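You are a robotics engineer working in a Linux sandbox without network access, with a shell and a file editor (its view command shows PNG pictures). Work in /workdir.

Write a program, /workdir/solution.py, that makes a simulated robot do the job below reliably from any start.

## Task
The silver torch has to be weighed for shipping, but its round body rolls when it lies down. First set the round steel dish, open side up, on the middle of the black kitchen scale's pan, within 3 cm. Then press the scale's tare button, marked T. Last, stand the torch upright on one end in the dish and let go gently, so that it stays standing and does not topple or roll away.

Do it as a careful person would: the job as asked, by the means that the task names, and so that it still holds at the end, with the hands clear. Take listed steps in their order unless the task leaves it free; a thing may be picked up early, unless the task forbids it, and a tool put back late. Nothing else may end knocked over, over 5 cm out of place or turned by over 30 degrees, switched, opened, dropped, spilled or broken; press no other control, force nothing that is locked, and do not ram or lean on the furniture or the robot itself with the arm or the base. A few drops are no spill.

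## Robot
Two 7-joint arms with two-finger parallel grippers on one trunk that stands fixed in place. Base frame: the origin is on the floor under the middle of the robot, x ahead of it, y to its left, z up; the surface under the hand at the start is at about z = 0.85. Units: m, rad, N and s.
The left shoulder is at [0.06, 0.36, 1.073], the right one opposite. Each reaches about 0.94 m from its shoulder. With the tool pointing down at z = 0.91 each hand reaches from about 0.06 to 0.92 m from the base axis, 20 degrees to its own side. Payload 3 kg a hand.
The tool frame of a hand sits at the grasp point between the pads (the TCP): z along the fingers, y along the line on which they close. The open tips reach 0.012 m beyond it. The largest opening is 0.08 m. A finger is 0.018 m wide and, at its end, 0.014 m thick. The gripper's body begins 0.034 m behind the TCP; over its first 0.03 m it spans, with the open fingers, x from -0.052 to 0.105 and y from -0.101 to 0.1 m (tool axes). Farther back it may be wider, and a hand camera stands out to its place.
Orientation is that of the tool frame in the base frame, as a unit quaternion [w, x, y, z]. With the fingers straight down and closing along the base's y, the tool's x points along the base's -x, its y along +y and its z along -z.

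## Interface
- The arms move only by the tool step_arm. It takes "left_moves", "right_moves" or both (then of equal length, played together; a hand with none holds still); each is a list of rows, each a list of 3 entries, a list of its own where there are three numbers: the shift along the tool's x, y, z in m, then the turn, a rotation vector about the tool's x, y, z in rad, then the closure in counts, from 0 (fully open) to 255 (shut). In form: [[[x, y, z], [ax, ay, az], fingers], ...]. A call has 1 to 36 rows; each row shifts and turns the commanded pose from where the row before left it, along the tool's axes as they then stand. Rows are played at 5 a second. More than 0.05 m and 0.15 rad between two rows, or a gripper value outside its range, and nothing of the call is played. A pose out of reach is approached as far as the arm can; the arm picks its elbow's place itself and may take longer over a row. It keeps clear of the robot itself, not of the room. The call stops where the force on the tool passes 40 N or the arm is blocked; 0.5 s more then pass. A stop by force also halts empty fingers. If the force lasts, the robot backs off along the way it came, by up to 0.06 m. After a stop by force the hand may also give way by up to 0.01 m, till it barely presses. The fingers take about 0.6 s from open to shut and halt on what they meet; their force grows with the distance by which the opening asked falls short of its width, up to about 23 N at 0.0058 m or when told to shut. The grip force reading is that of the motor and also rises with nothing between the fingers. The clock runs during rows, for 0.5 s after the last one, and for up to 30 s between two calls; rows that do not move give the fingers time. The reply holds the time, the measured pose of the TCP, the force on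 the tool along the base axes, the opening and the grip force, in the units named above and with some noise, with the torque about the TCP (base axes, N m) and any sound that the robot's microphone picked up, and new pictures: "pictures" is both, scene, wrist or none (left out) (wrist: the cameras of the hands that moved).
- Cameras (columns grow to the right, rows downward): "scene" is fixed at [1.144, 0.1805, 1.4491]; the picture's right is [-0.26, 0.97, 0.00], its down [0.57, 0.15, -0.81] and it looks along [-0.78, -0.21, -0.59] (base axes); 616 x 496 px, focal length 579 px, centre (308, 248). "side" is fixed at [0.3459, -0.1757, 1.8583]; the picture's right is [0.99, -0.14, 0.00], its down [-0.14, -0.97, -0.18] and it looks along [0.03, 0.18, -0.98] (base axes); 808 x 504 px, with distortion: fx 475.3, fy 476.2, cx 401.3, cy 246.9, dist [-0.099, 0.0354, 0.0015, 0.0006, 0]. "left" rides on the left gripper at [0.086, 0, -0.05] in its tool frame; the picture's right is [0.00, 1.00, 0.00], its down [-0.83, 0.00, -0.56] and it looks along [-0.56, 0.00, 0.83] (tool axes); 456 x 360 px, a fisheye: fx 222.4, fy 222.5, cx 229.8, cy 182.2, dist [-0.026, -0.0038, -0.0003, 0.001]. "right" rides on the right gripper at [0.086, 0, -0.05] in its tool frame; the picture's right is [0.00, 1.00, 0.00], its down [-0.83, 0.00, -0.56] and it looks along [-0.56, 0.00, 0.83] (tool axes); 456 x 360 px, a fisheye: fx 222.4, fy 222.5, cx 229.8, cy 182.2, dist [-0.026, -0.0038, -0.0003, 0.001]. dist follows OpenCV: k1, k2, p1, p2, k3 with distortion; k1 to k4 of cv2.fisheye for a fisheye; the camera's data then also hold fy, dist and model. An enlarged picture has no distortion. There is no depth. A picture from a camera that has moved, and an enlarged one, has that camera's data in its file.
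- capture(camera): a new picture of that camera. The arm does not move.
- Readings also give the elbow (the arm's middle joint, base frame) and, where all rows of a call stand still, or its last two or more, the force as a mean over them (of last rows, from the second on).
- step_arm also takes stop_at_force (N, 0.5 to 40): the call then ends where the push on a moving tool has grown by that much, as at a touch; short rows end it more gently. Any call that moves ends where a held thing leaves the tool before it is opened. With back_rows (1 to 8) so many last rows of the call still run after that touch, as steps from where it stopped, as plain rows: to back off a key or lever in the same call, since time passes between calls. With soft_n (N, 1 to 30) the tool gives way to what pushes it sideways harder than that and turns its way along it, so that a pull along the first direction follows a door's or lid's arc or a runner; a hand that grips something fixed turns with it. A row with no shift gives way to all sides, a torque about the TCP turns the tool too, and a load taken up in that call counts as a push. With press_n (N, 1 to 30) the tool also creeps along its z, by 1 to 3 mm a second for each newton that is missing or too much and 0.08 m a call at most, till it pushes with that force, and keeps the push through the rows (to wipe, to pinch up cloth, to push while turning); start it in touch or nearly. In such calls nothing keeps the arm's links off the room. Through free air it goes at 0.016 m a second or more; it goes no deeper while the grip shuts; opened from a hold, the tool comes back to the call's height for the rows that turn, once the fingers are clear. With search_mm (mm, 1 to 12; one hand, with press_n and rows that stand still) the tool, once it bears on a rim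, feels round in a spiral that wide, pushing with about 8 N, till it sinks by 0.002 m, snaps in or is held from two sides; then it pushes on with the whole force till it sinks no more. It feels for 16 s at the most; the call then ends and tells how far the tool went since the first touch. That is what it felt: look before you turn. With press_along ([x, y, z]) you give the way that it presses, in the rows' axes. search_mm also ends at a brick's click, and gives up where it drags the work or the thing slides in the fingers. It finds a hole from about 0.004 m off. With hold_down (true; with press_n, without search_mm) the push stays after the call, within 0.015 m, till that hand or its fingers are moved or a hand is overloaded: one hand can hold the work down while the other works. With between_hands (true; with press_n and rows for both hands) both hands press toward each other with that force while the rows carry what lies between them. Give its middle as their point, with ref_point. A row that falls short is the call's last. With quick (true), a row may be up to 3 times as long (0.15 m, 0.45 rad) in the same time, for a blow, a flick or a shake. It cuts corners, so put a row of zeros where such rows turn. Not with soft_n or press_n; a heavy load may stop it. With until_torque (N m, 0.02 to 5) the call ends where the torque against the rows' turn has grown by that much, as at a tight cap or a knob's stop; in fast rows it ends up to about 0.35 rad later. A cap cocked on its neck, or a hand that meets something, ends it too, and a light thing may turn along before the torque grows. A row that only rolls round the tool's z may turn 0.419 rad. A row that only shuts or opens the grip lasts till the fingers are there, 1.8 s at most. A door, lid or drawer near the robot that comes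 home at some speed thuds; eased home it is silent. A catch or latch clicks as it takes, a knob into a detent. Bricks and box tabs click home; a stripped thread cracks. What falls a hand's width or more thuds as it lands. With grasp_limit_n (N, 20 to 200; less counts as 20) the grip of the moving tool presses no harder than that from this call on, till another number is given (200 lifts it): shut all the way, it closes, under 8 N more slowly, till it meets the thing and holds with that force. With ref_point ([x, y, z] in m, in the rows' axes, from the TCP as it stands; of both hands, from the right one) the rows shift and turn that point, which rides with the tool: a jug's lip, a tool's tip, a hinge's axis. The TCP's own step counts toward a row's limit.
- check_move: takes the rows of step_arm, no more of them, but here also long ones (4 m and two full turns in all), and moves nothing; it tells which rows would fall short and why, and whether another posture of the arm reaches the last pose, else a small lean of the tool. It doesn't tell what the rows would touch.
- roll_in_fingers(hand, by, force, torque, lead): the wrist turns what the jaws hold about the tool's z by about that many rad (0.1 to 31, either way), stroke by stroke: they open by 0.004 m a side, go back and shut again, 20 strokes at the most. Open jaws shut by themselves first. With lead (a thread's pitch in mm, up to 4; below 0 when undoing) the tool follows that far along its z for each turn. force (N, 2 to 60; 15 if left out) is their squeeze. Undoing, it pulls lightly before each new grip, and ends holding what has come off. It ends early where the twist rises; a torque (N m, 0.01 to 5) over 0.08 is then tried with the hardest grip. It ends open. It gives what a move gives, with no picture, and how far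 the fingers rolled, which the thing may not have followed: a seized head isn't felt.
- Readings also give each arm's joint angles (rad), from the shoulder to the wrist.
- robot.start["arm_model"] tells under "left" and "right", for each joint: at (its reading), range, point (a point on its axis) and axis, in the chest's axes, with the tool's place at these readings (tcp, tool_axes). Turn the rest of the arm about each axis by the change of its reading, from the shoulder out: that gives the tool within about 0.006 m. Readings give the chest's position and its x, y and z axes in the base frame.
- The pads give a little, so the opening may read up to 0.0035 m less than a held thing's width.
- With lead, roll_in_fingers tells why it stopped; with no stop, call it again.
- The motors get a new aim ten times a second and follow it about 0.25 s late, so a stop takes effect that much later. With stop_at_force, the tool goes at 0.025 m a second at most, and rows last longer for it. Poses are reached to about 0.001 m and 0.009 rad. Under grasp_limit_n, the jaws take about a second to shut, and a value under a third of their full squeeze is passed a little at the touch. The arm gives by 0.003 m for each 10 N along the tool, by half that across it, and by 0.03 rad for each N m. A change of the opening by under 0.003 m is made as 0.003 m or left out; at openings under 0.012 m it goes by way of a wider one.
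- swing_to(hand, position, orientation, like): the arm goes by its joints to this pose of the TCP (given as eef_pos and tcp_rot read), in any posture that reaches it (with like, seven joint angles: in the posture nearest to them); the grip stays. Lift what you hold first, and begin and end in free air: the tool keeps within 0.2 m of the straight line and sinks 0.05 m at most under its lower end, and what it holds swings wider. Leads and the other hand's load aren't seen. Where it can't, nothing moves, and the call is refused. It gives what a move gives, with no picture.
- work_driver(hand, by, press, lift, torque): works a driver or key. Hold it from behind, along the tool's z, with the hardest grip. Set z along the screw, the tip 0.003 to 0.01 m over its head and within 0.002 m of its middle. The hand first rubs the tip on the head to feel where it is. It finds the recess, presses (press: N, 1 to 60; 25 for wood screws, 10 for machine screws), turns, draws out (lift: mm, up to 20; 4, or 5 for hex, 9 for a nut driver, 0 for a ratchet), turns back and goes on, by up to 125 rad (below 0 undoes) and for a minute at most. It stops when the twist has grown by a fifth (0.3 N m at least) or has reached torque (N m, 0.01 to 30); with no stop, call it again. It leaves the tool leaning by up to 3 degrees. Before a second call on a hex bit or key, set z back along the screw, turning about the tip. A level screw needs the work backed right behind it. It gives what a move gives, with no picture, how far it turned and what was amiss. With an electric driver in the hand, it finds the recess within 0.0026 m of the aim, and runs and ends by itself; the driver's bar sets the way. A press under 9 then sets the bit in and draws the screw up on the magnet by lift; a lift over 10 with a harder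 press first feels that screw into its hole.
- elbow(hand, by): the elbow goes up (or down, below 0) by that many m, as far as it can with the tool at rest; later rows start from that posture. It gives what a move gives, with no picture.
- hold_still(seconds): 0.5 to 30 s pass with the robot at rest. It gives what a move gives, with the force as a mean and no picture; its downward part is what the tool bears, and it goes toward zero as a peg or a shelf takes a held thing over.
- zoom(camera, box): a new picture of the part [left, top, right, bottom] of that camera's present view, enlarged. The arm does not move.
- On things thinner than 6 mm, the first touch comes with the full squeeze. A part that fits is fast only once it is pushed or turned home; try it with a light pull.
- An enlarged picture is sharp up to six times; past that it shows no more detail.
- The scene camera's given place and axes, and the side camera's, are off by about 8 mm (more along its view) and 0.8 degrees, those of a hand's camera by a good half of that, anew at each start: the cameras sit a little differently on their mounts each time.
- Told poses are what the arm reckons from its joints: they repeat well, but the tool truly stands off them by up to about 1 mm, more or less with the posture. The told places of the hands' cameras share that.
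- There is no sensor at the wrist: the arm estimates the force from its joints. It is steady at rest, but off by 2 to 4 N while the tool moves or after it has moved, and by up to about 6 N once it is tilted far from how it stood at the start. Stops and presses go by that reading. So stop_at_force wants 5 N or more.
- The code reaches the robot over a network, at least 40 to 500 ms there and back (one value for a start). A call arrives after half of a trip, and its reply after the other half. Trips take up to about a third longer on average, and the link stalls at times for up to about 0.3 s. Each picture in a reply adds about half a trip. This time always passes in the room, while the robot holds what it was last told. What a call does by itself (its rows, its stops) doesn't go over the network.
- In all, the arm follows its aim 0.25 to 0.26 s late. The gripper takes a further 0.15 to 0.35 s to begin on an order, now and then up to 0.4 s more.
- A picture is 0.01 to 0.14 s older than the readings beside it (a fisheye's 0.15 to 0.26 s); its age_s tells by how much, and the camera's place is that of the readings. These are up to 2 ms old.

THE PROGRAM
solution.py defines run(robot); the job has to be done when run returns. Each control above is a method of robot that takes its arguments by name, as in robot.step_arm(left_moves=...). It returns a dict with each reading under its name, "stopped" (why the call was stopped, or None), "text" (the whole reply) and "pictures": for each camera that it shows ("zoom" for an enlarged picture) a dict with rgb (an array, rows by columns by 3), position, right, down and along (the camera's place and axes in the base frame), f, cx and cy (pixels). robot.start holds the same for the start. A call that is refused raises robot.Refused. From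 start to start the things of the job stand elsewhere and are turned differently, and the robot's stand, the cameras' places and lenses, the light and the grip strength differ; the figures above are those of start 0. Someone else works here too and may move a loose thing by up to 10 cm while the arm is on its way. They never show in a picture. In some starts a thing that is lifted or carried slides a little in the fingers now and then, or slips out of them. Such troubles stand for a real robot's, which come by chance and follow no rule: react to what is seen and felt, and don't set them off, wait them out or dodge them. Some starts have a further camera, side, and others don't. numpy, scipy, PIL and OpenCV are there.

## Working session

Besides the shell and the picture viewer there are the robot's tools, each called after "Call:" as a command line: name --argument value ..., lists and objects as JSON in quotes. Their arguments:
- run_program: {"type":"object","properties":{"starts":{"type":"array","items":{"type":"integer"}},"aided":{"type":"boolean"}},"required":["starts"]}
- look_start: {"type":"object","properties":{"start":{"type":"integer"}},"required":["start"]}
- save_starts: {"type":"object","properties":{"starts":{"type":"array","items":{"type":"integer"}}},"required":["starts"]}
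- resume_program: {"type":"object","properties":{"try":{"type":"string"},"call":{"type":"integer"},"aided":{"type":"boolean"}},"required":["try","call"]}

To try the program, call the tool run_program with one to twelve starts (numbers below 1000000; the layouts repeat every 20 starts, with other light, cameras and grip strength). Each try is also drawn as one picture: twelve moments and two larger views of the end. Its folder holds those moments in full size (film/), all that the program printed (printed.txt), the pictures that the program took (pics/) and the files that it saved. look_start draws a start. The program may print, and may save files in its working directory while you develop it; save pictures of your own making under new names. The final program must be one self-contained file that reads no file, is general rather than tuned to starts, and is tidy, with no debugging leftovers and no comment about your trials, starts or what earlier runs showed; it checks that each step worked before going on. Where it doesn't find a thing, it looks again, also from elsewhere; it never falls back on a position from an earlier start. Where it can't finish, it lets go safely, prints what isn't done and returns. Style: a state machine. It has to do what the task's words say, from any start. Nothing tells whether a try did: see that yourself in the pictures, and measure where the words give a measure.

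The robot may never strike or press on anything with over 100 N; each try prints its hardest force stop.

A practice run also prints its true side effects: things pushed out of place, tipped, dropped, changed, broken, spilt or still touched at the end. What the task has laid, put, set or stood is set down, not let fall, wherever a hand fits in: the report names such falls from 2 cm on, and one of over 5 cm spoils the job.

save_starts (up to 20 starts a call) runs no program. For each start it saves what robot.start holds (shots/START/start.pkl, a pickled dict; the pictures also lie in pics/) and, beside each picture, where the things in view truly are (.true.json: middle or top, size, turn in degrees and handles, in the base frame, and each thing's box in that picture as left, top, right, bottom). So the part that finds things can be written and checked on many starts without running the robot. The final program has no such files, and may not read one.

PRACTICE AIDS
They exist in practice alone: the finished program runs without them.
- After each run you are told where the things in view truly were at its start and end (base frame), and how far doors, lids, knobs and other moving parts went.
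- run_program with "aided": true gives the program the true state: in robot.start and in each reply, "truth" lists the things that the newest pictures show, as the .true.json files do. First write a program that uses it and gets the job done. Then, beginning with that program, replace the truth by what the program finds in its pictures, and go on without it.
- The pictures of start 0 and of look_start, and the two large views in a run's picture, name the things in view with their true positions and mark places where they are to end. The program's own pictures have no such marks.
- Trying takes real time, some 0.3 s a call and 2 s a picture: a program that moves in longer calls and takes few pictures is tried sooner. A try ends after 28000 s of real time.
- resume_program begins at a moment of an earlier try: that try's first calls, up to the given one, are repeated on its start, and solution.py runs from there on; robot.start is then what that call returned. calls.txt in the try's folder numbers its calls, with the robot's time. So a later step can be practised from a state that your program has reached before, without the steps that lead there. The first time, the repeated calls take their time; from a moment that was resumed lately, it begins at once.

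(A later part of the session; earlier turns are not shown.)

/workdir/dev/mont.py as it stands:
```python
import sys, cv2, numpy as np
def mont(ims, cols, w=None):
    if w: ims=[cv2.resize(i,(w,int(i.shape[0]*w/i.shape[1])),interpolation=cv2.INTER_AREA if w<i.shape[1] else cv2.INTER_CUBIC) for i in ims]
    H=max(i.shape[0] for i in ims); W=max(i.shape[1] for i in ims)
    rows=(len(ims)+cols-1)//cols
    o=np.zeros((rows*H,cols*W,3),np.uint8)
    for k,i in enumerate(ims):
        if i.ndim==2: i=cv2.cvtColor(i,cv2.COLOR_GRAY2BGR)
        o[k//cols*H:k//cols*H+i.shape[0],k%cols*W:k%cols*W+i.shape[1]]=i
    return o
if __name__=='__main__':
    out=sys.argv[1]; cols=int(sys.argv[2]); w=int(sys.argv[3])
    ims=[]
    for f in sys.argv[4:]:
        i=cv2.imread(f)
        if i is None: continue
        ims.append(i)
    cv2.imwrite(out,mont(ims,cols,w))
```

View /workdir/dev/m1.png

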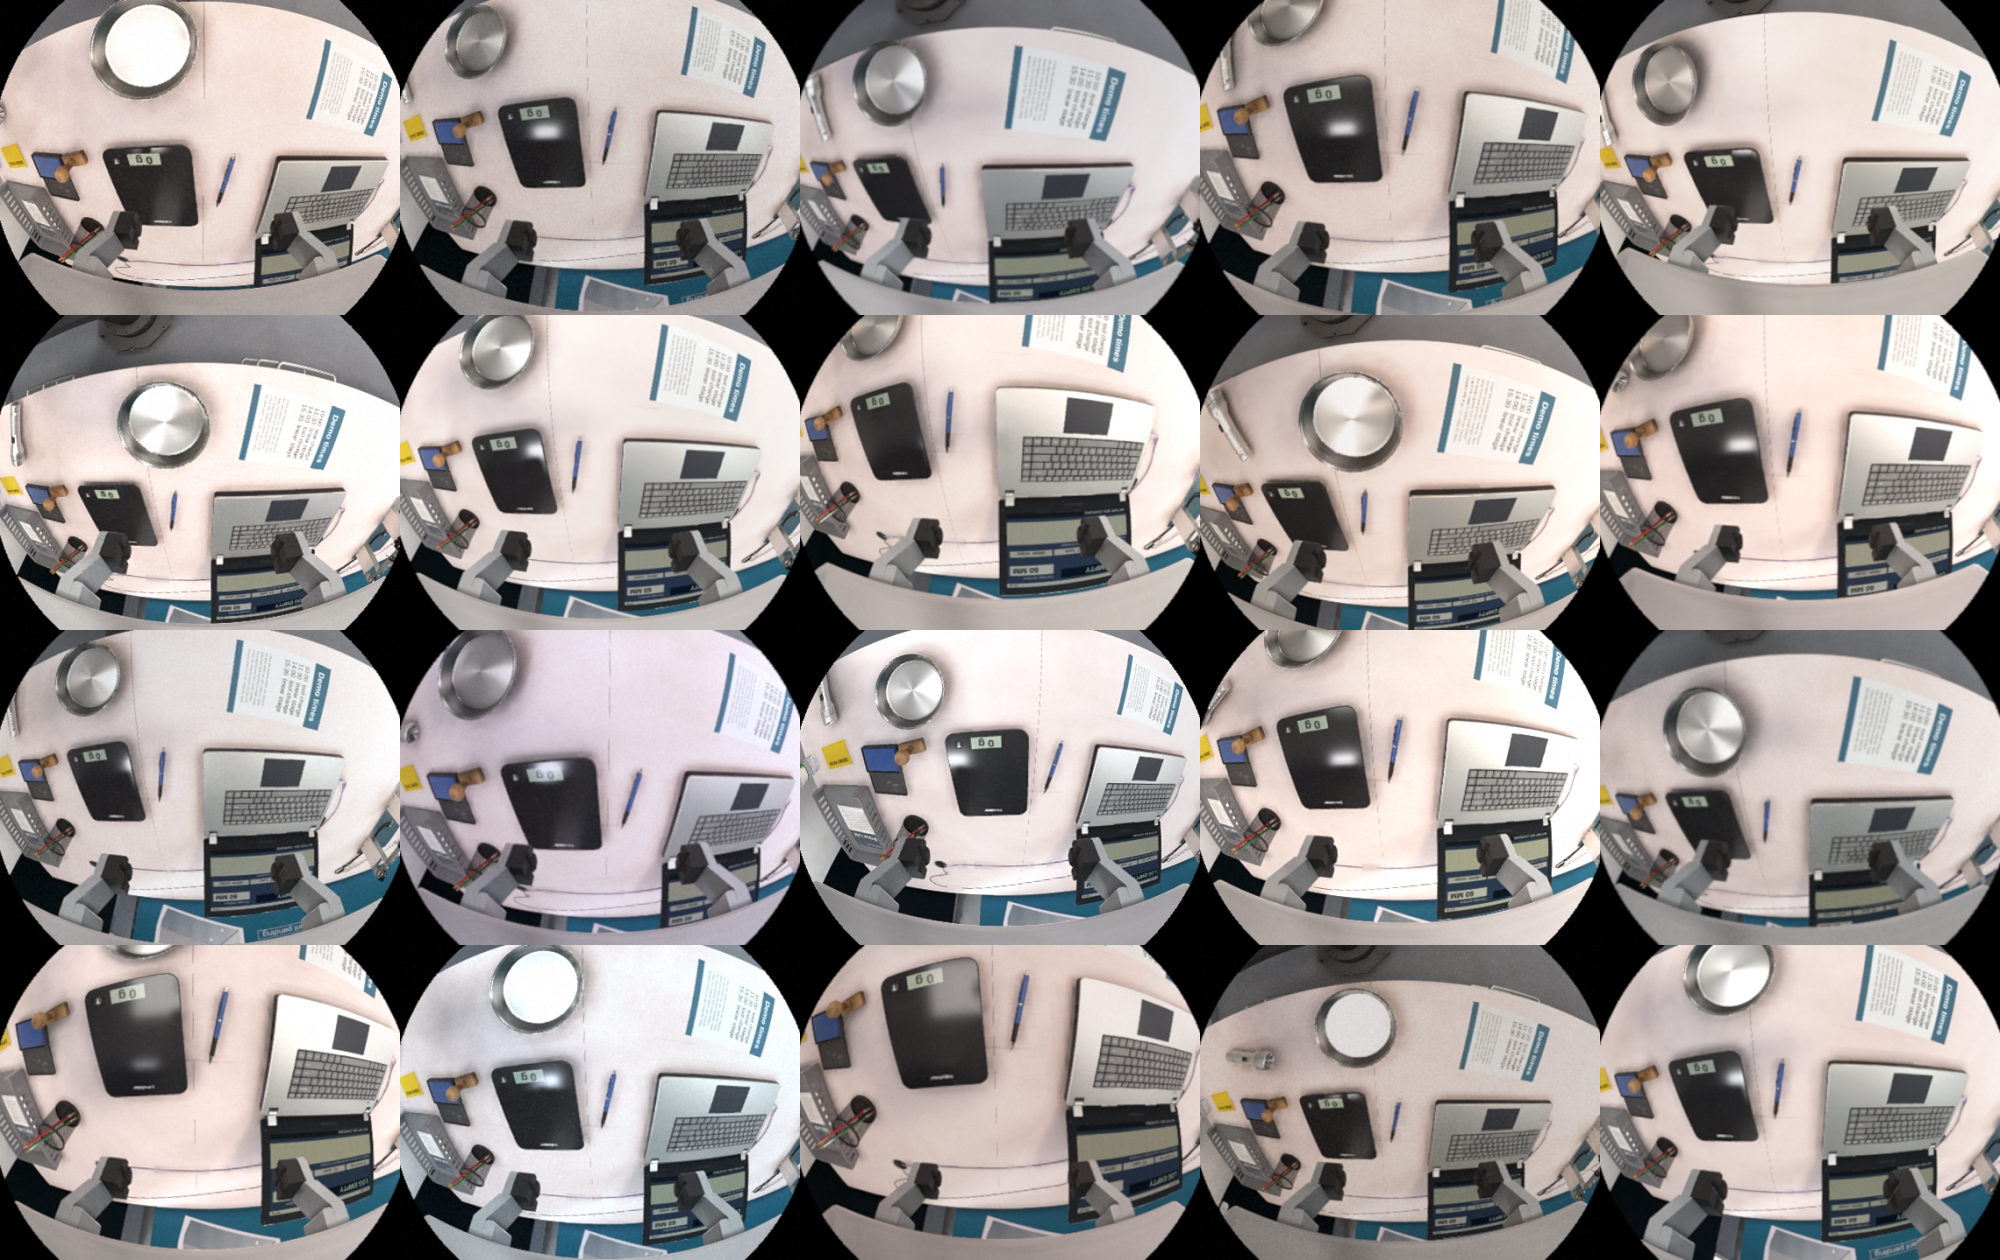

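View /workdir/dev/m2.png

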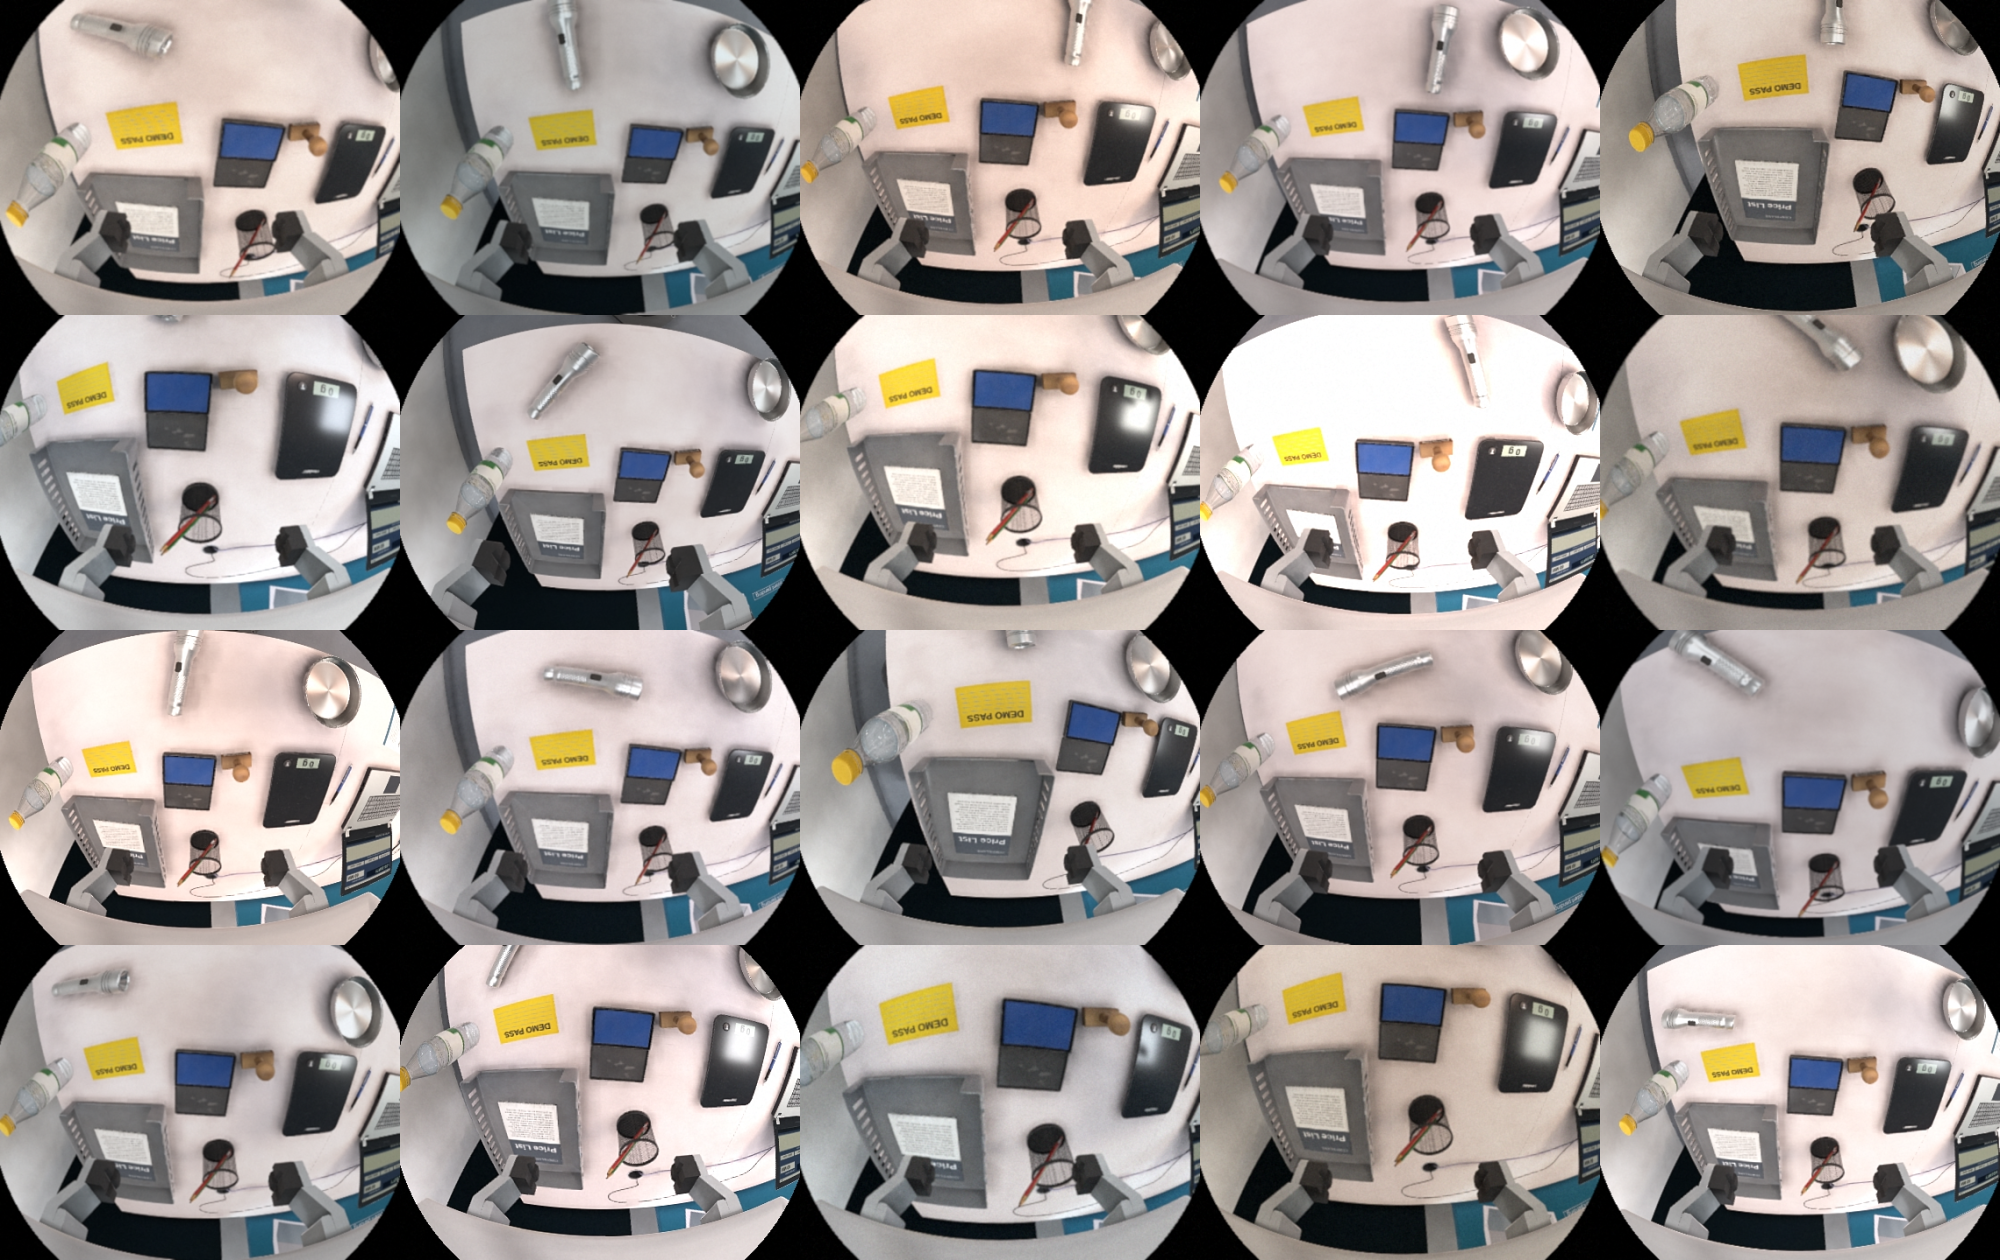

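View /workdir/dev/m3.png

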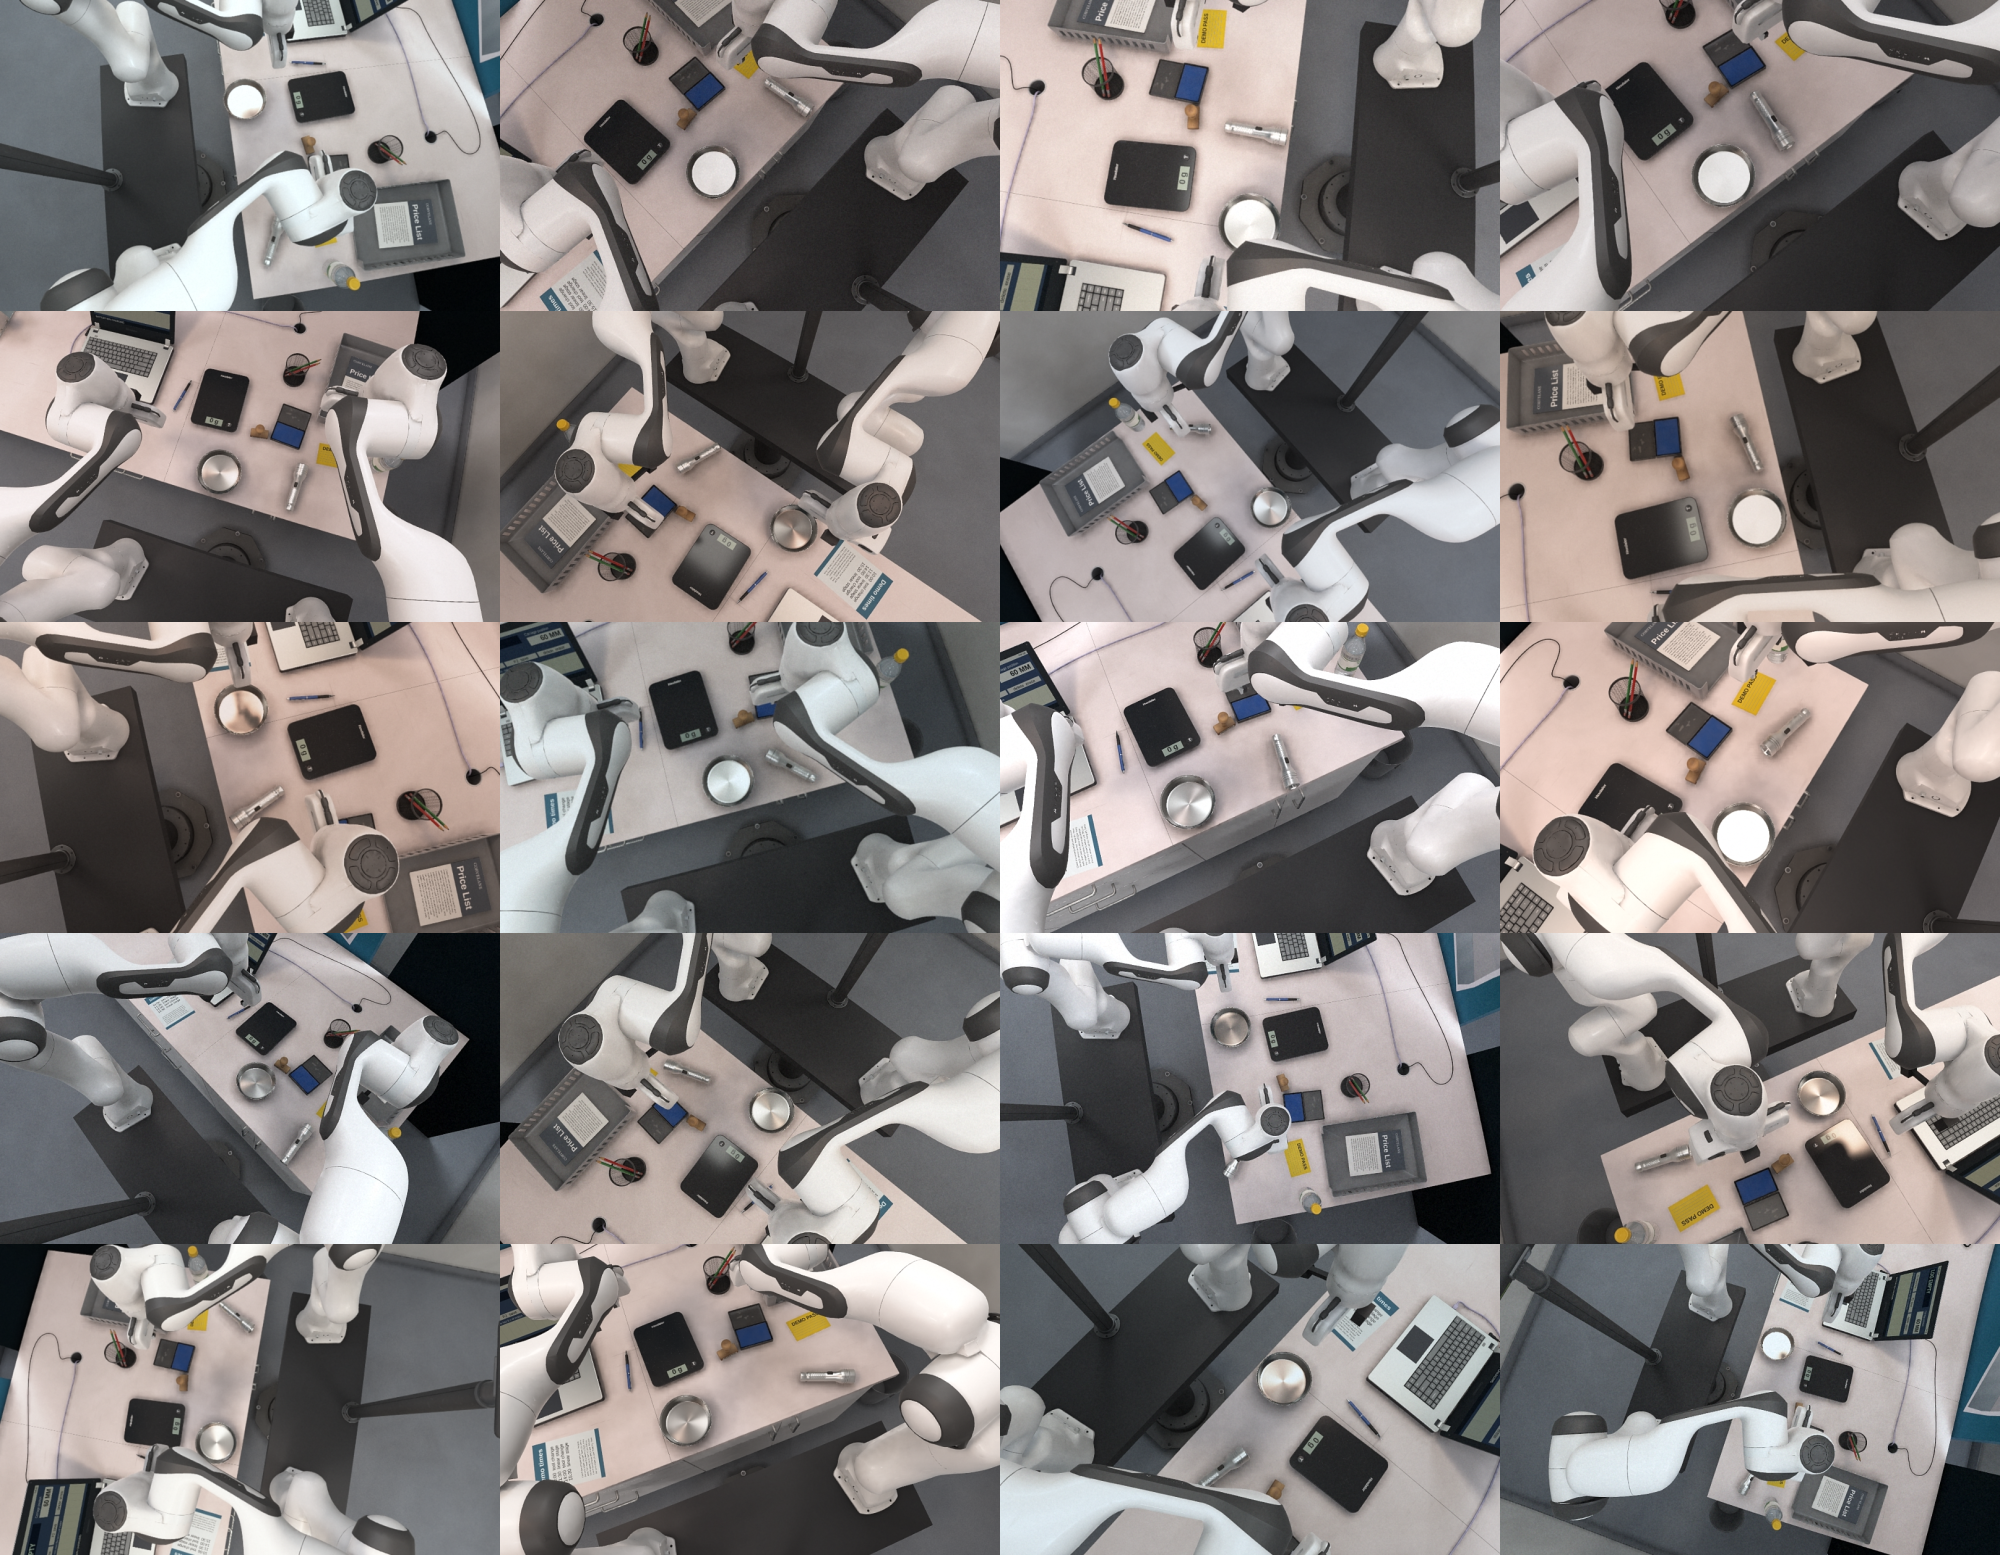

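```bash
cd /workdir; cat > dev/xlib.py <<'E'
import numpy as np
from scipy.spatial.transform import Rotation as Rot
def quat2R(q): return Rot.from_quat([q[1],q[2],q[3],q[0]]).as_matrix()
def R2quat(R):
    q=Rot.from_matrix(R).as_quat(); return [float(q[3]),float(q[0]),float(q[1]),float(q[2])]
DOWN=np.diag([-1.,1,-1])
def Rz(a): return Rot.from_rotvec([0,0,a]).as_matrix()
def Ry(a): return Rot.from_rotvec([0,a,0]).as_matrix()
class H:
    def __init__(s,robot,side):
        s.r=robot; s.side=side; s.grip=0; s.upd(robot.start)
    def upd(s,d):
        s.d=d
        if s.side+'_eef_pos' in d:
            s.p=np.array(d[s.side+'_eef_pos']); s.R=quat2R(d[s.side+'_tcp_rot'])
        return d
    def rows(s,p,R,step=0.04,ang=0.14):
        rv=Rot.from_matrix(s.R.T@R).as_rotvec(); dp=np.array(p)-s.p
        n=max(1,int(np.ceil(max(np.linalg.norm(dp)/step,np.linalg.norm(rv)/ang))))
        out=[];Rc=s.R
        for i in range(n):
            out.append([(Rc.T@dp/n).tolist(),(rv/n).tolist(),s.grip]); Rc=Rc@Rot.from_rotvec(rv/n).as_matrix()
        return out
    def go(s,p,R=None,step=0.04,ang=0.14,**kw):
        R=s.R if R is None else R
        rows=s.rows(p,R,step,ang)
        for i in range(0,len(rows),36):
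            d=s.upd(s.r.step_arm(**{s.side+'_moves':rows[i:i+36]},**kw))
            if d['stopped']: break
        print(s.side,'go',np.round(p,4),'err',np.round(s.p-p,4),np.round(Rot.from_matrix(R.T@s.R).as_rotvec(),4),'F',d[s.side+'_ft_force'],'w',d[s.side+'_width'],'stop',d['stopped'],'q',d[s.side+'_joint angles'])
        return d
    def fingers(s,g,n=1,**kw):
        s.grip=g
        d=s.upd(s.r.step_arm(**{s.side+'_moves':[[[0,0,0],[0,0,0],g]]*n},**kw))
        print(s.side,'fingers',g,d[s.side+'_width'],d[s.side+'_grasp_force'],d[s.side+'_ft_force'],d[s.side+'_ft_torque'],d['stopped'])
        return d
def tr(d,name):
    for t in d.get('truth',[]):
        if t['name']==name: return t
E
cat > solution.py <<'E'
import sys; sys.path.insert(0,'/workdir/dev')
from xlib import *
def run(robot):
    s=robot.start
    print(type(s['truth']))
    L=H(robot,'left'); R=H(robot,'right')
    dish=np.array(tr(s,'steel parts dish')['centre']); to=tr(s,'torch'); tc=np.array(to['centre']); yaw=np.radians(to['yaw'])
    sc=np.array(tr(s,'kitchen scale pan')['top']); bt=np.array(tr(s,'kitchen scale tare button')['centre'])
    d=robot.zoom(camera='scene',box=[110,180,210,270]); print(d['text']); print({k:v for k,v in d['pictures']['zoom'].items() if k!='rgb'})
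    robot.zoom(camera='scene',box=[385,205,505,305])
    robot.zoom(camera='scene',box=[340,310,460,390])
    # look at the torch
    Rt=Rz(yaw)@DOWN
    d=R.go(tc+[0,0,0.12]+0.03*Rt[:,0]*-1,Rt,pictures='wrist'); print(d['text'])
    d=robot.zoom(camera='right',box=[120,20,340,300]); print({k:v for k,v in d['pictures']['zoom'].items() if k!='rgb'})
    d=L.go(dish+[0.05,0,0.15],DOWN,pictures='wrist')
    L.fingers(255)
    L.go(dish+[0,0,0.04],DOWN)
    d=L.go(dish+[0,0,-0.02],DOWN,step=0.004,stop_at_force=5,pictures='both'); print(d['text'])
    L.go(dish+[0,0,0.06],DOWN)
    L.go(dish+[0.1,0.1,0.06],DOWN)
    d=L.go(dish+[0.1,0.1,-0.03],DOWN,step=0.004,stop_at_force=5); print(d['text'])
    L.go(dish+[0.1,0.1,0.08],DOWN)
    # torch
    R.go(tc+[0,0,0.05],Rt)
    R.go(tc+[0,0,-0.004],Rt,step=0.01,stop_at_force=8,pictures='wrist')
    R.fingers(255,pictures='wrist')
    print(robot.hold_still(seconds=1)['text'])
    R.go(tc+[0,0,0.06],Rt,step=0.01,pictures='both')
    print(robot.hold_still(seconds=1)['text'])
    R.go(tc+[0,0,-0.01],Rt,step=0.005,stop_at_force=5)
    R.fingers(0)
    R.go(tc+[0,0,0.1],Rt,step=0.02)
E
```

```text
(no output)
```

Call:
run_program --starts '[0]' --aided true

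```text
start 0: the program ran to its end; ended at 37 s after 22 calls; force stops 1, the hardest at 40 N; side effects: none; picture: runs/002_start0/film.png
truly, at the start (base frame, m): steel parts dish middle [0.385, 0.198, 0.871], turned 73.0 degrees; kitchen scale pan top [0.678, 0.181, 0.868], turned -87.0 degrees; kitchen scale tare button middle [0.577, 0.12, 0.869], slid to -0.0 (shut 0.0, open 0.002); torch middle [0.412, -0.292, 0.872], turned 64.0 degrees; parts dish top [0.385, 0.198, 0.864], turned 73.0 degrees; lid middle [0.59, -0.41, 1.06], turned -70.0 degrees; index card middle [0.58, -0.27, 0.851], turned -85.0 degrees; ink pad middle [0.64, -0.09, 0.858], turned -94.0 degrees; pen middle [0.64, 0.32, 0.855], turned -10.0 degrees; rubber stamp middle [0.58, 0.01, 0.889], turned -82.0 degrees; water bottle middle [0.59, -0.41, 0.956], turned -70.0 degrees; kitchen scale middle [0.66, 0.18, 0.859], turned -87.0 degrees; grey laptop right key middle [0.675, 0.473, 0.873], slid to -0.0 (shut 0.0, open 0.002); grey laptop down key middle [0.675, 0.491, 0.873], slid to -0.0 (shut 0.0, open 0.002); grey laptop end key middle [0.693, 0.473, 0.873], slid to -0.0 (shut 0.0, open 0.002); pencil middle [0.823, -0.067, 0.927], turned -90.0 degrees
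truly, at the end (base frame, m): steel parts dish middle [0.385, 0.198, 0.871], turned 73.0 degrees; kitchen scale pan top [0.678, 0.181, 0.868], turned -87.0 degrees; kitchen scale tare button middle [0.577, 0.12, 0.869], slid to -0.0 (shut 0.0, open 0.002); torch middle [0.416, -0.296, 0.872], turned 63.0 degrees; parts dish top [0.385, 0.198, 0.864], turned 73.0 degrees; pen middle [0.64, 0.32, 0.855], turned -10.0 degrees; index card middle [0.58, -0.27, 0.851], turned -85.0 degrees; water bottle middle [0.59, -0.41, 0.956], turned -70.0 degrees; kitchen scale middle [0.66, 0.18, 0.859], turned -87.0 degrees; lid middle [0.59, -0.41, 1.06], turned -70.0 degrees; grey laptop right key middle [0.675, 0.473, 0.873], slid to -0.0 (shut 0.0, open 0.002); grey laptop down key middle [0.675, 0.491, 0.873], slid to -0.0 (shut 0.0, open 0.002); grey laptop end key middle [0.693, 0.473, 0.873], slid to -0.0 (shut 0.0, open 0.002); grey laptop up key middle [0.674, 0.509, 0.873], slid to -0.0 (shut 0.0, open 0.002); demo flyer middle [0.435, 0.57, 0.85], its own corners [[0.351, 0.473, 0.85], [0.498, 0.458, 0.85], [0.52, 0.667, 0.85], [0.373, 0.682, 0.85]], 100% lying open; grey laptop pgdn key middle [0.71, 0.473, 0.873], slid to -0.0 (shut 0.0, open 0.002)
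truly, parts that move: kitchen scale tare button slides from 0 (shut) to 2 (open) mm: -0 at the start, -0 to -0 on the way, -0 at the end; grey laptop right key slides from 0 (shut) to 2 (open) mm: -0 at the start, -0 to -0 on the way, -0 at the end; grey laptop down key slides from 0 (shut) to 2 (open) mm: -0 at the start, -0 to -0 on the way, -0 at the end; grey laptop end key slides from 0 (shut) to 2 (open) mm: -0 at the start, -0 to -0 on the way, -0 at the end; grey laptop up key slides from 0 (shut) to 2 (open) mm: -0 at the start, -0 to -0 on the way, -0 at the end; grey laptop pgdn key slides from 0 (shut) to 2 (open) mm: -0 at the start, -0 to -0 on the way, -0 at the end
e
time_s: 28.2
left_eef_pos: [0.4854, 0.2978, 0.949]
left_tcp_rot: [0.002, 0.0, 1.0, 0.0]
left_ft_force: [-1.7, 0.9, -0.6]
left_mean force: [-1.8, 0.86, -0.64]
left_ft_torque: [-0.19, -0.2, 0.08]
left_width: 0.0
left_grasp_force: 0.0
left_joint angles: [0.03, -0.157, 0.117, 2.604, 0.03, 0.691, 0.124]
left_elbow: [0.091, 0.3491, 1.398]
right_eef_pos: [0.412, -0.2923, 0.8682]
right_tcp_rot: [0.0, -0.528, 0.849, -0.001]
right_ft_force: [-0.4, 1.5, 0.6]
right_mean force: [-0.09, 1.49, 0.72]
right_ft_torque: [-0.05, -0.09, 0.09]
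right_width: 0.0292
right_grasp_force: 23.5
right_joint angles: [0.328, -0.12, -0.15, 2.859, -0.051, 0.4, -0.887]
right_elbow: [0.1049, -0.3579, 1.3961]
chest position: [0.0, 0.0, 1.073]
chest axes: [[1.0, 0.0, 0.0], [0.0, 1.0, 0.0], [0.0, 0.0, 1.0]]
stops so far: 1, the hardest at 40 N
right go [ 0.412 -0.292  0.932] err [-0.0005 -0.0004 -0.0171] [-0.0013 -0.0055 -0.0074] F [-0.2, 0.7, -1.7] w 0.0 stop stopped in row 6 (right hand): the held thing left the tool; the commanded pose is now the measured one q [0.321, -0.283, -0.147, 2.847, -0.065, 0.574, -0.89]
time_s: 31.8
left_eef_pos: [0.4854, 0.2978, 0.949]
left_tcp_rot: [0.002, 0.0, 1.0, 0.0]
left_ft_force: [-1.1, 0.8, -0.5]
left_mean force: [-1.11, 0.79, -0.51]
left_ft_torque: [-0.17, -0.15, 0.08]
left_width: 0.0
left_grasp_force: 0.1
left_joint angles: [0.03, -0.157, 0.117, 2.604, 0.03, 0.691, 0.124]
left_elbow: [0.091, 0.3491, 1.398]
right_eef_pos: [0.4116, -0.2925, 0.9146]
right_tcp_rot: [0.001, -0.532, 0.847, 0.003]
right_ft_force: [0.0, 0.8, -1.9]
right_mean force: [-0.03, 0.86, -1.87]
right_ft_torque: [0.01, -0.3, -0.05]
right_width: 0.0
right_grasp_force: 17.6
right_joint angles: [0.321, -0.281, -0.147, 2.847, -0.065, 0.572, -0.89]
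right_elbow: [0.055, -0.374, 1.399]
chest position: [0.0, 0.0, 1.073]
chest axes: [[1.0, 0.0, 0.0], [0.0, 1.0, 0.0], [0.0, 0.0, 1.0]]
stops so far: 1, the hardest at 40 N
right go [ 0.412 -0.292  0.862] err [ 0.0004 -0.0005  0.0338] [-0.004  -0.0049 -0.0046] F [0.4, 1.1, -0.5] w 0.0 stop stopped in row 6 (right hand): the force on the tool changed by as much as was asked; the commanded pose now lies on the row's line, as far along as the tool got q [0.325, -0.218, -0.152, 2.854, -0.054, 0.503, -0.897]
right fingers 0 0.0799 0.0 [0.3, 2.1, -1.2] [-0.07, -0.23, 0.1] None
right go [ 0.412 -0.292  0.972] err [-0.001   0.0004  0.0003] [ 0.0055 -0.0013  0.0043] F [0.4, 0.1, -0.6] w 0.0799 stop None q [0.307, -0.443, -0.124, 2.801, -0.079, 0.777, -0.862]
```

```bash
cd /workdir; ls runs/002_start0 runs/002_start0/*/; cat runs/002_start0/calls.txt | cut -c1-200; grep -v -E "^(left_|right_|chest|time_s)" runs/002_start0/printed.txt | cut -c1-420; grep -E "mean force" runs/002_start0/printed.txt
```

```text
runs/002_start0:
calls.txt
film
film.png
pics
printed.txt
solution.py

runs/002_start0/film/:
00_0s.png
01_7s.png
02_7s.png
03_11s.png
04_18s.png
05_18s.png
06_24s.png
07_24s.png
08_30s.png
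09_35s.png
10_35s.png
11_37s.png

runs/002_start0/pics/:
000_left.json
000_left.png
000_right.json
000_right.png
000_scene.json
000_scene.png
000_side.json
000_side.png
001_zoom.json
001_zoom.png
002_zoom.json
002_zoom.png
003_zoom.json
003_zoom.png
004_right.json
004_right.png
005_zoom.json
005_zoom.png
006_left.json
006_left.png
010_left.json
010_left.png
010_scene.json
010_scene.png
017_right.json
017_right.png
019_right.json
019_right.png
021_right.json
021_right.png
021_scene.json
021_scene.png
1 0.1 s zoom
2 0.4 s zoom
3 0.7 s zoom
4 3.1 s step_arm
5 3.4 s zoom
6 4.8 s step_arm
7 6.6 s step_arm
8 8.1 s step_arm
9 11.1 s step_arm
10 12.4 s step_arm
11 14.0 s step_arm
12 18.5 s step_arm
13 20.3 s step_arm
14 21.6 s step_arm
15 24.4 s step_arm
16 26.4 s step_arm
17 28.2 s hold_still
18 29.9 s step_arm
19 31.8 s hold_still
20 33.6 s step_arm
21 35.4 s step_arm
22 36.9 s step_arm
<class 'list'>
5.51 times; it has an f, cx and cy of its own
{'position': array([1.144 , 0.1805, 1.4491]), 'right': array([-0.2573,  0.9663,  0.    ]), 'down': array([ 0.5733,  0.1527, -0.805 ]), 'along': array([-0.7779, -0.2072, -0.5932]), 'f': 3189.6, 'cx': 1123.6, 'cy': 374.8, 'age_s': 0.118}
right go [ 0.4252 -0.265   0.992 ] err [-0.0004  0.0002 -0.0001] [-0.0013 -0.0055 -0.0019] F [0.4, 1.5, -0.4] w 0.0799 stop None q [0.351, -0.415, -0.101, 2.721, -0.047, 0.833, -0.829]
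right joints allow a turn about the tool's z of: [3.665, -3.491]
{'position': array([ 0.387 , -0.3436,  1.0422]), 'right': array([-0.8983,  0.4394,  0.0019]), 'down': array([0.3631, 0.7399, 0.5663]), 'along': array([ 0.2474,  0.5094, -0.8242]), 'f': 266.8, 'cx': 227.4, 'cy': 279.3, 'age_s': 0.173}
left go [0.435 0.198 1.021] err [-0.0006  0.      0.0003] [-0.002 -0.002 -0.002] F [0.5, 1.5, 0.1] w 0.0799 stop None q [0.164, -0.372, 0.243, 2.588, 0.106, 0.918, 0.326]
left fingers 255 0.0 19.1 [0.6, 1.0, -0.3] [-0.21, 0.04, 0.09] None
left go [0.385 0.198 0.911] err [ 0.0002 -0.0003  0.    ] [ 0.002 -0.002  0.   ] F [-0.6, 1.2, -0.1] w 0.0 stop None q [0.197, -0.26, 0.295, 2.833, 0.141, 0.56, 0.363]
left go [0.385 0.198 0.851] err [ 0.0006 -0.0001  0.0256] [0. 0. 0.] F [-1.1, 0.9, 0.4] w 0.0 stop stopped in row 11 (left hand): the force on the tool changed by as much as was asked; the commanded pose now lies on the row's line, as far along as the tool got q [0.176, -0.141, 0.309, 2.841, 0.101, 0.436, 0.391]
left joints allow a turn about the tool's z of: [4.189, -1.745]
stopped in row 11 (left hand): the force on the tool changed by as much as was asked; the commanded pose now lies on the row's line, as far along as the tool got
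left go [0.385 0.198 0.931] err [-0.0004 -0.0002  0.0002] [ 0.002 -0.002  0.   ] F [-1.1, 0.2, -2.8] w 0.0 stop None q [0.204, -0.326, 0.286, 2.822, 0.154, 0.637, 0.354]
left go [0.485 0.298 0.931] err [ 0.001   0.0012 -0.0006] [-0.004  0.006  0.   ] F [-1.5, 0.5, 0.1] w 0.0 stop None q [0.028, -0.11, 0.117, 2.609, 0.017, 0.649, 0.129]
left go [0.485 0.298 0.841] err [-0.0011 -0.0006  0.0238] [0.    0.006 0.   ] F [-2.2, 0.3, 0.5] w 0.0099 stop stopped in row 19 (left hand): the force on the tool passed its limit at 40 N (the readings are from after the stop); the commanded pose is now the measured one q [0.026, 0.059, 0.119, 2.637, -0.016, 0.45, 0.157]
left joints allow a turn about the tool's z of: [3.84, -1.92]
stops so far: 1, the hardest at 40 N
stopped in row 19 (left hand): the force on the tool passed its limit at 40 N (the readings are from after the stop); the commanded pose is now the measured one
left go [0.485 0.298 0.951] err [ 0.0004 -0.0002 -0.0021] [ 0.    -0.004  0.002] F [-2.2, 1.0, -1.1] w 0.0 stop None q [0.03, -0.157, 0.117, 2.604, 0.03, 0.691, 0.122]
right go [ 0.412 -0.292  0.922] err [ 0.0001 -0.0002  0.0002] [0.0017 0.0011 0.0043] F [0.2, 0.4, -0.4] w 0.0799 stop None q [0.316, -0.302, -0.14, 2.84, -0.077, 0.6, -0.867]
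right go [ 0.412 -0.292  0.868] err [ 0.0001 -0.0003  0.0001] [0.0034 0.0021 0.0043] F [0.0, 1.4, 0.2] w 0.0799 stop None q [0.328, -0.119, -0.148, 2.859, -0.052, 0.4, -0.885]
right fingers 255 0.0292 22.4 [0.1, 1.4, 0.6] [-0.09, -0.11, 0.04] None
stops so far: 1, the hardest at 40 N
right go [ 0.412 -0.292  0.932] err [-0.0005 -0.0004 -0.0171] [-0.0013 -0.0055 -0.0074] F [-0.2, 0.7, -1.7] w 0.0 stop stopped in row 6 (right hand): the held thing left the tool; the commanded pose is now the measured one q [0.321, -0.283, -0.147, 2.847, -0.065, 0.574, -0.89]
stops so far: 1, the hardest at 40 N
right go [ 0.412 -0.292  0.862] err [ 0.0004 -0.0005  0.0338] [-0.004  -0.0049 -0.0046] F [0.4, 1.1, -0.5] w 0.0 stop stopped in row 6 (right hand): the force on the tool changed by as much as was asked; the commanded pose now lies on the row's line, as far along as the tool got q [0.325, -0.218, -0.152, 2.854, -0.054, 0.503, -0.897]
right fingers 0 0.0799 0.0 [0.3, 2.1, -1.2] [-0.07, -0.23, 0.1] None
right go [ 0.412 -0.292  0.972] err [-0.001   0.0004  0.0003] [ 0.0055 -0.0013  0.0043] F [0.4, 0.1, -0.6] w 0.0799 stop None q [0.307, -0.443, -0.124, 2.801, -0.079, 0.777, -0.862]
left_mean force: [-1.8, 0.86, -0.64]
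right_mean force: [-0.09, 1.49, 0.72]
left_mean force: [-1.11, 0.79, -0.51]
right_mean force: [-0.03, 0.86, -1.87]
```

View /workdir/runs/002_start0/film.png

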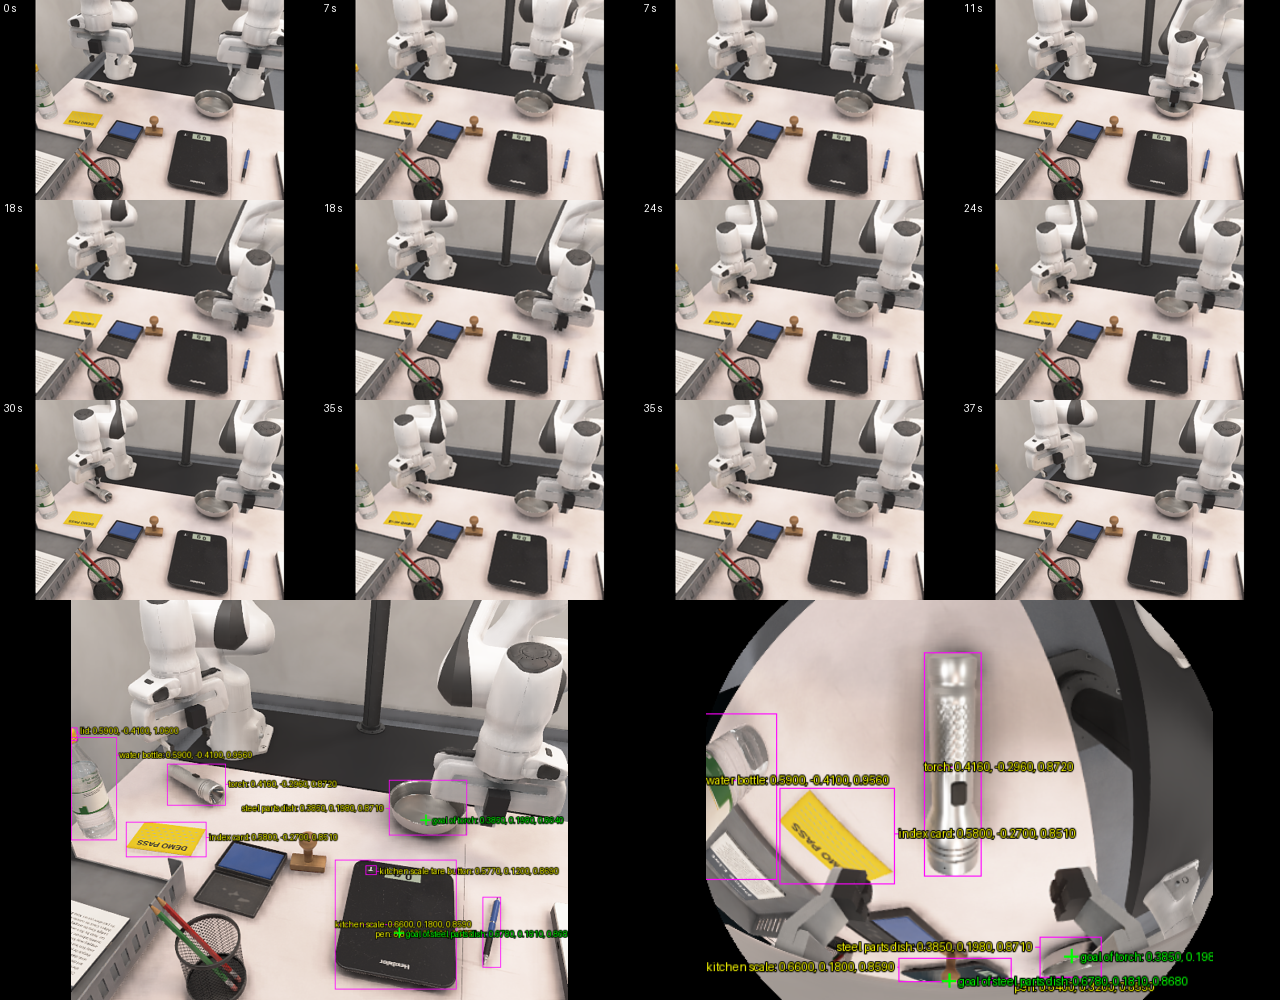

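```bash
cd /workdir/runs/002_start0/pics; python3 ../../../dev/mont.py /workdir/dev/m1.png 4 480 001_zoom.png 002_zoom.png 003_zoom.png 005_zoom.png 006_left.png 017_right.png 019_right.png 021_right.png
```

```text
(no output)
```

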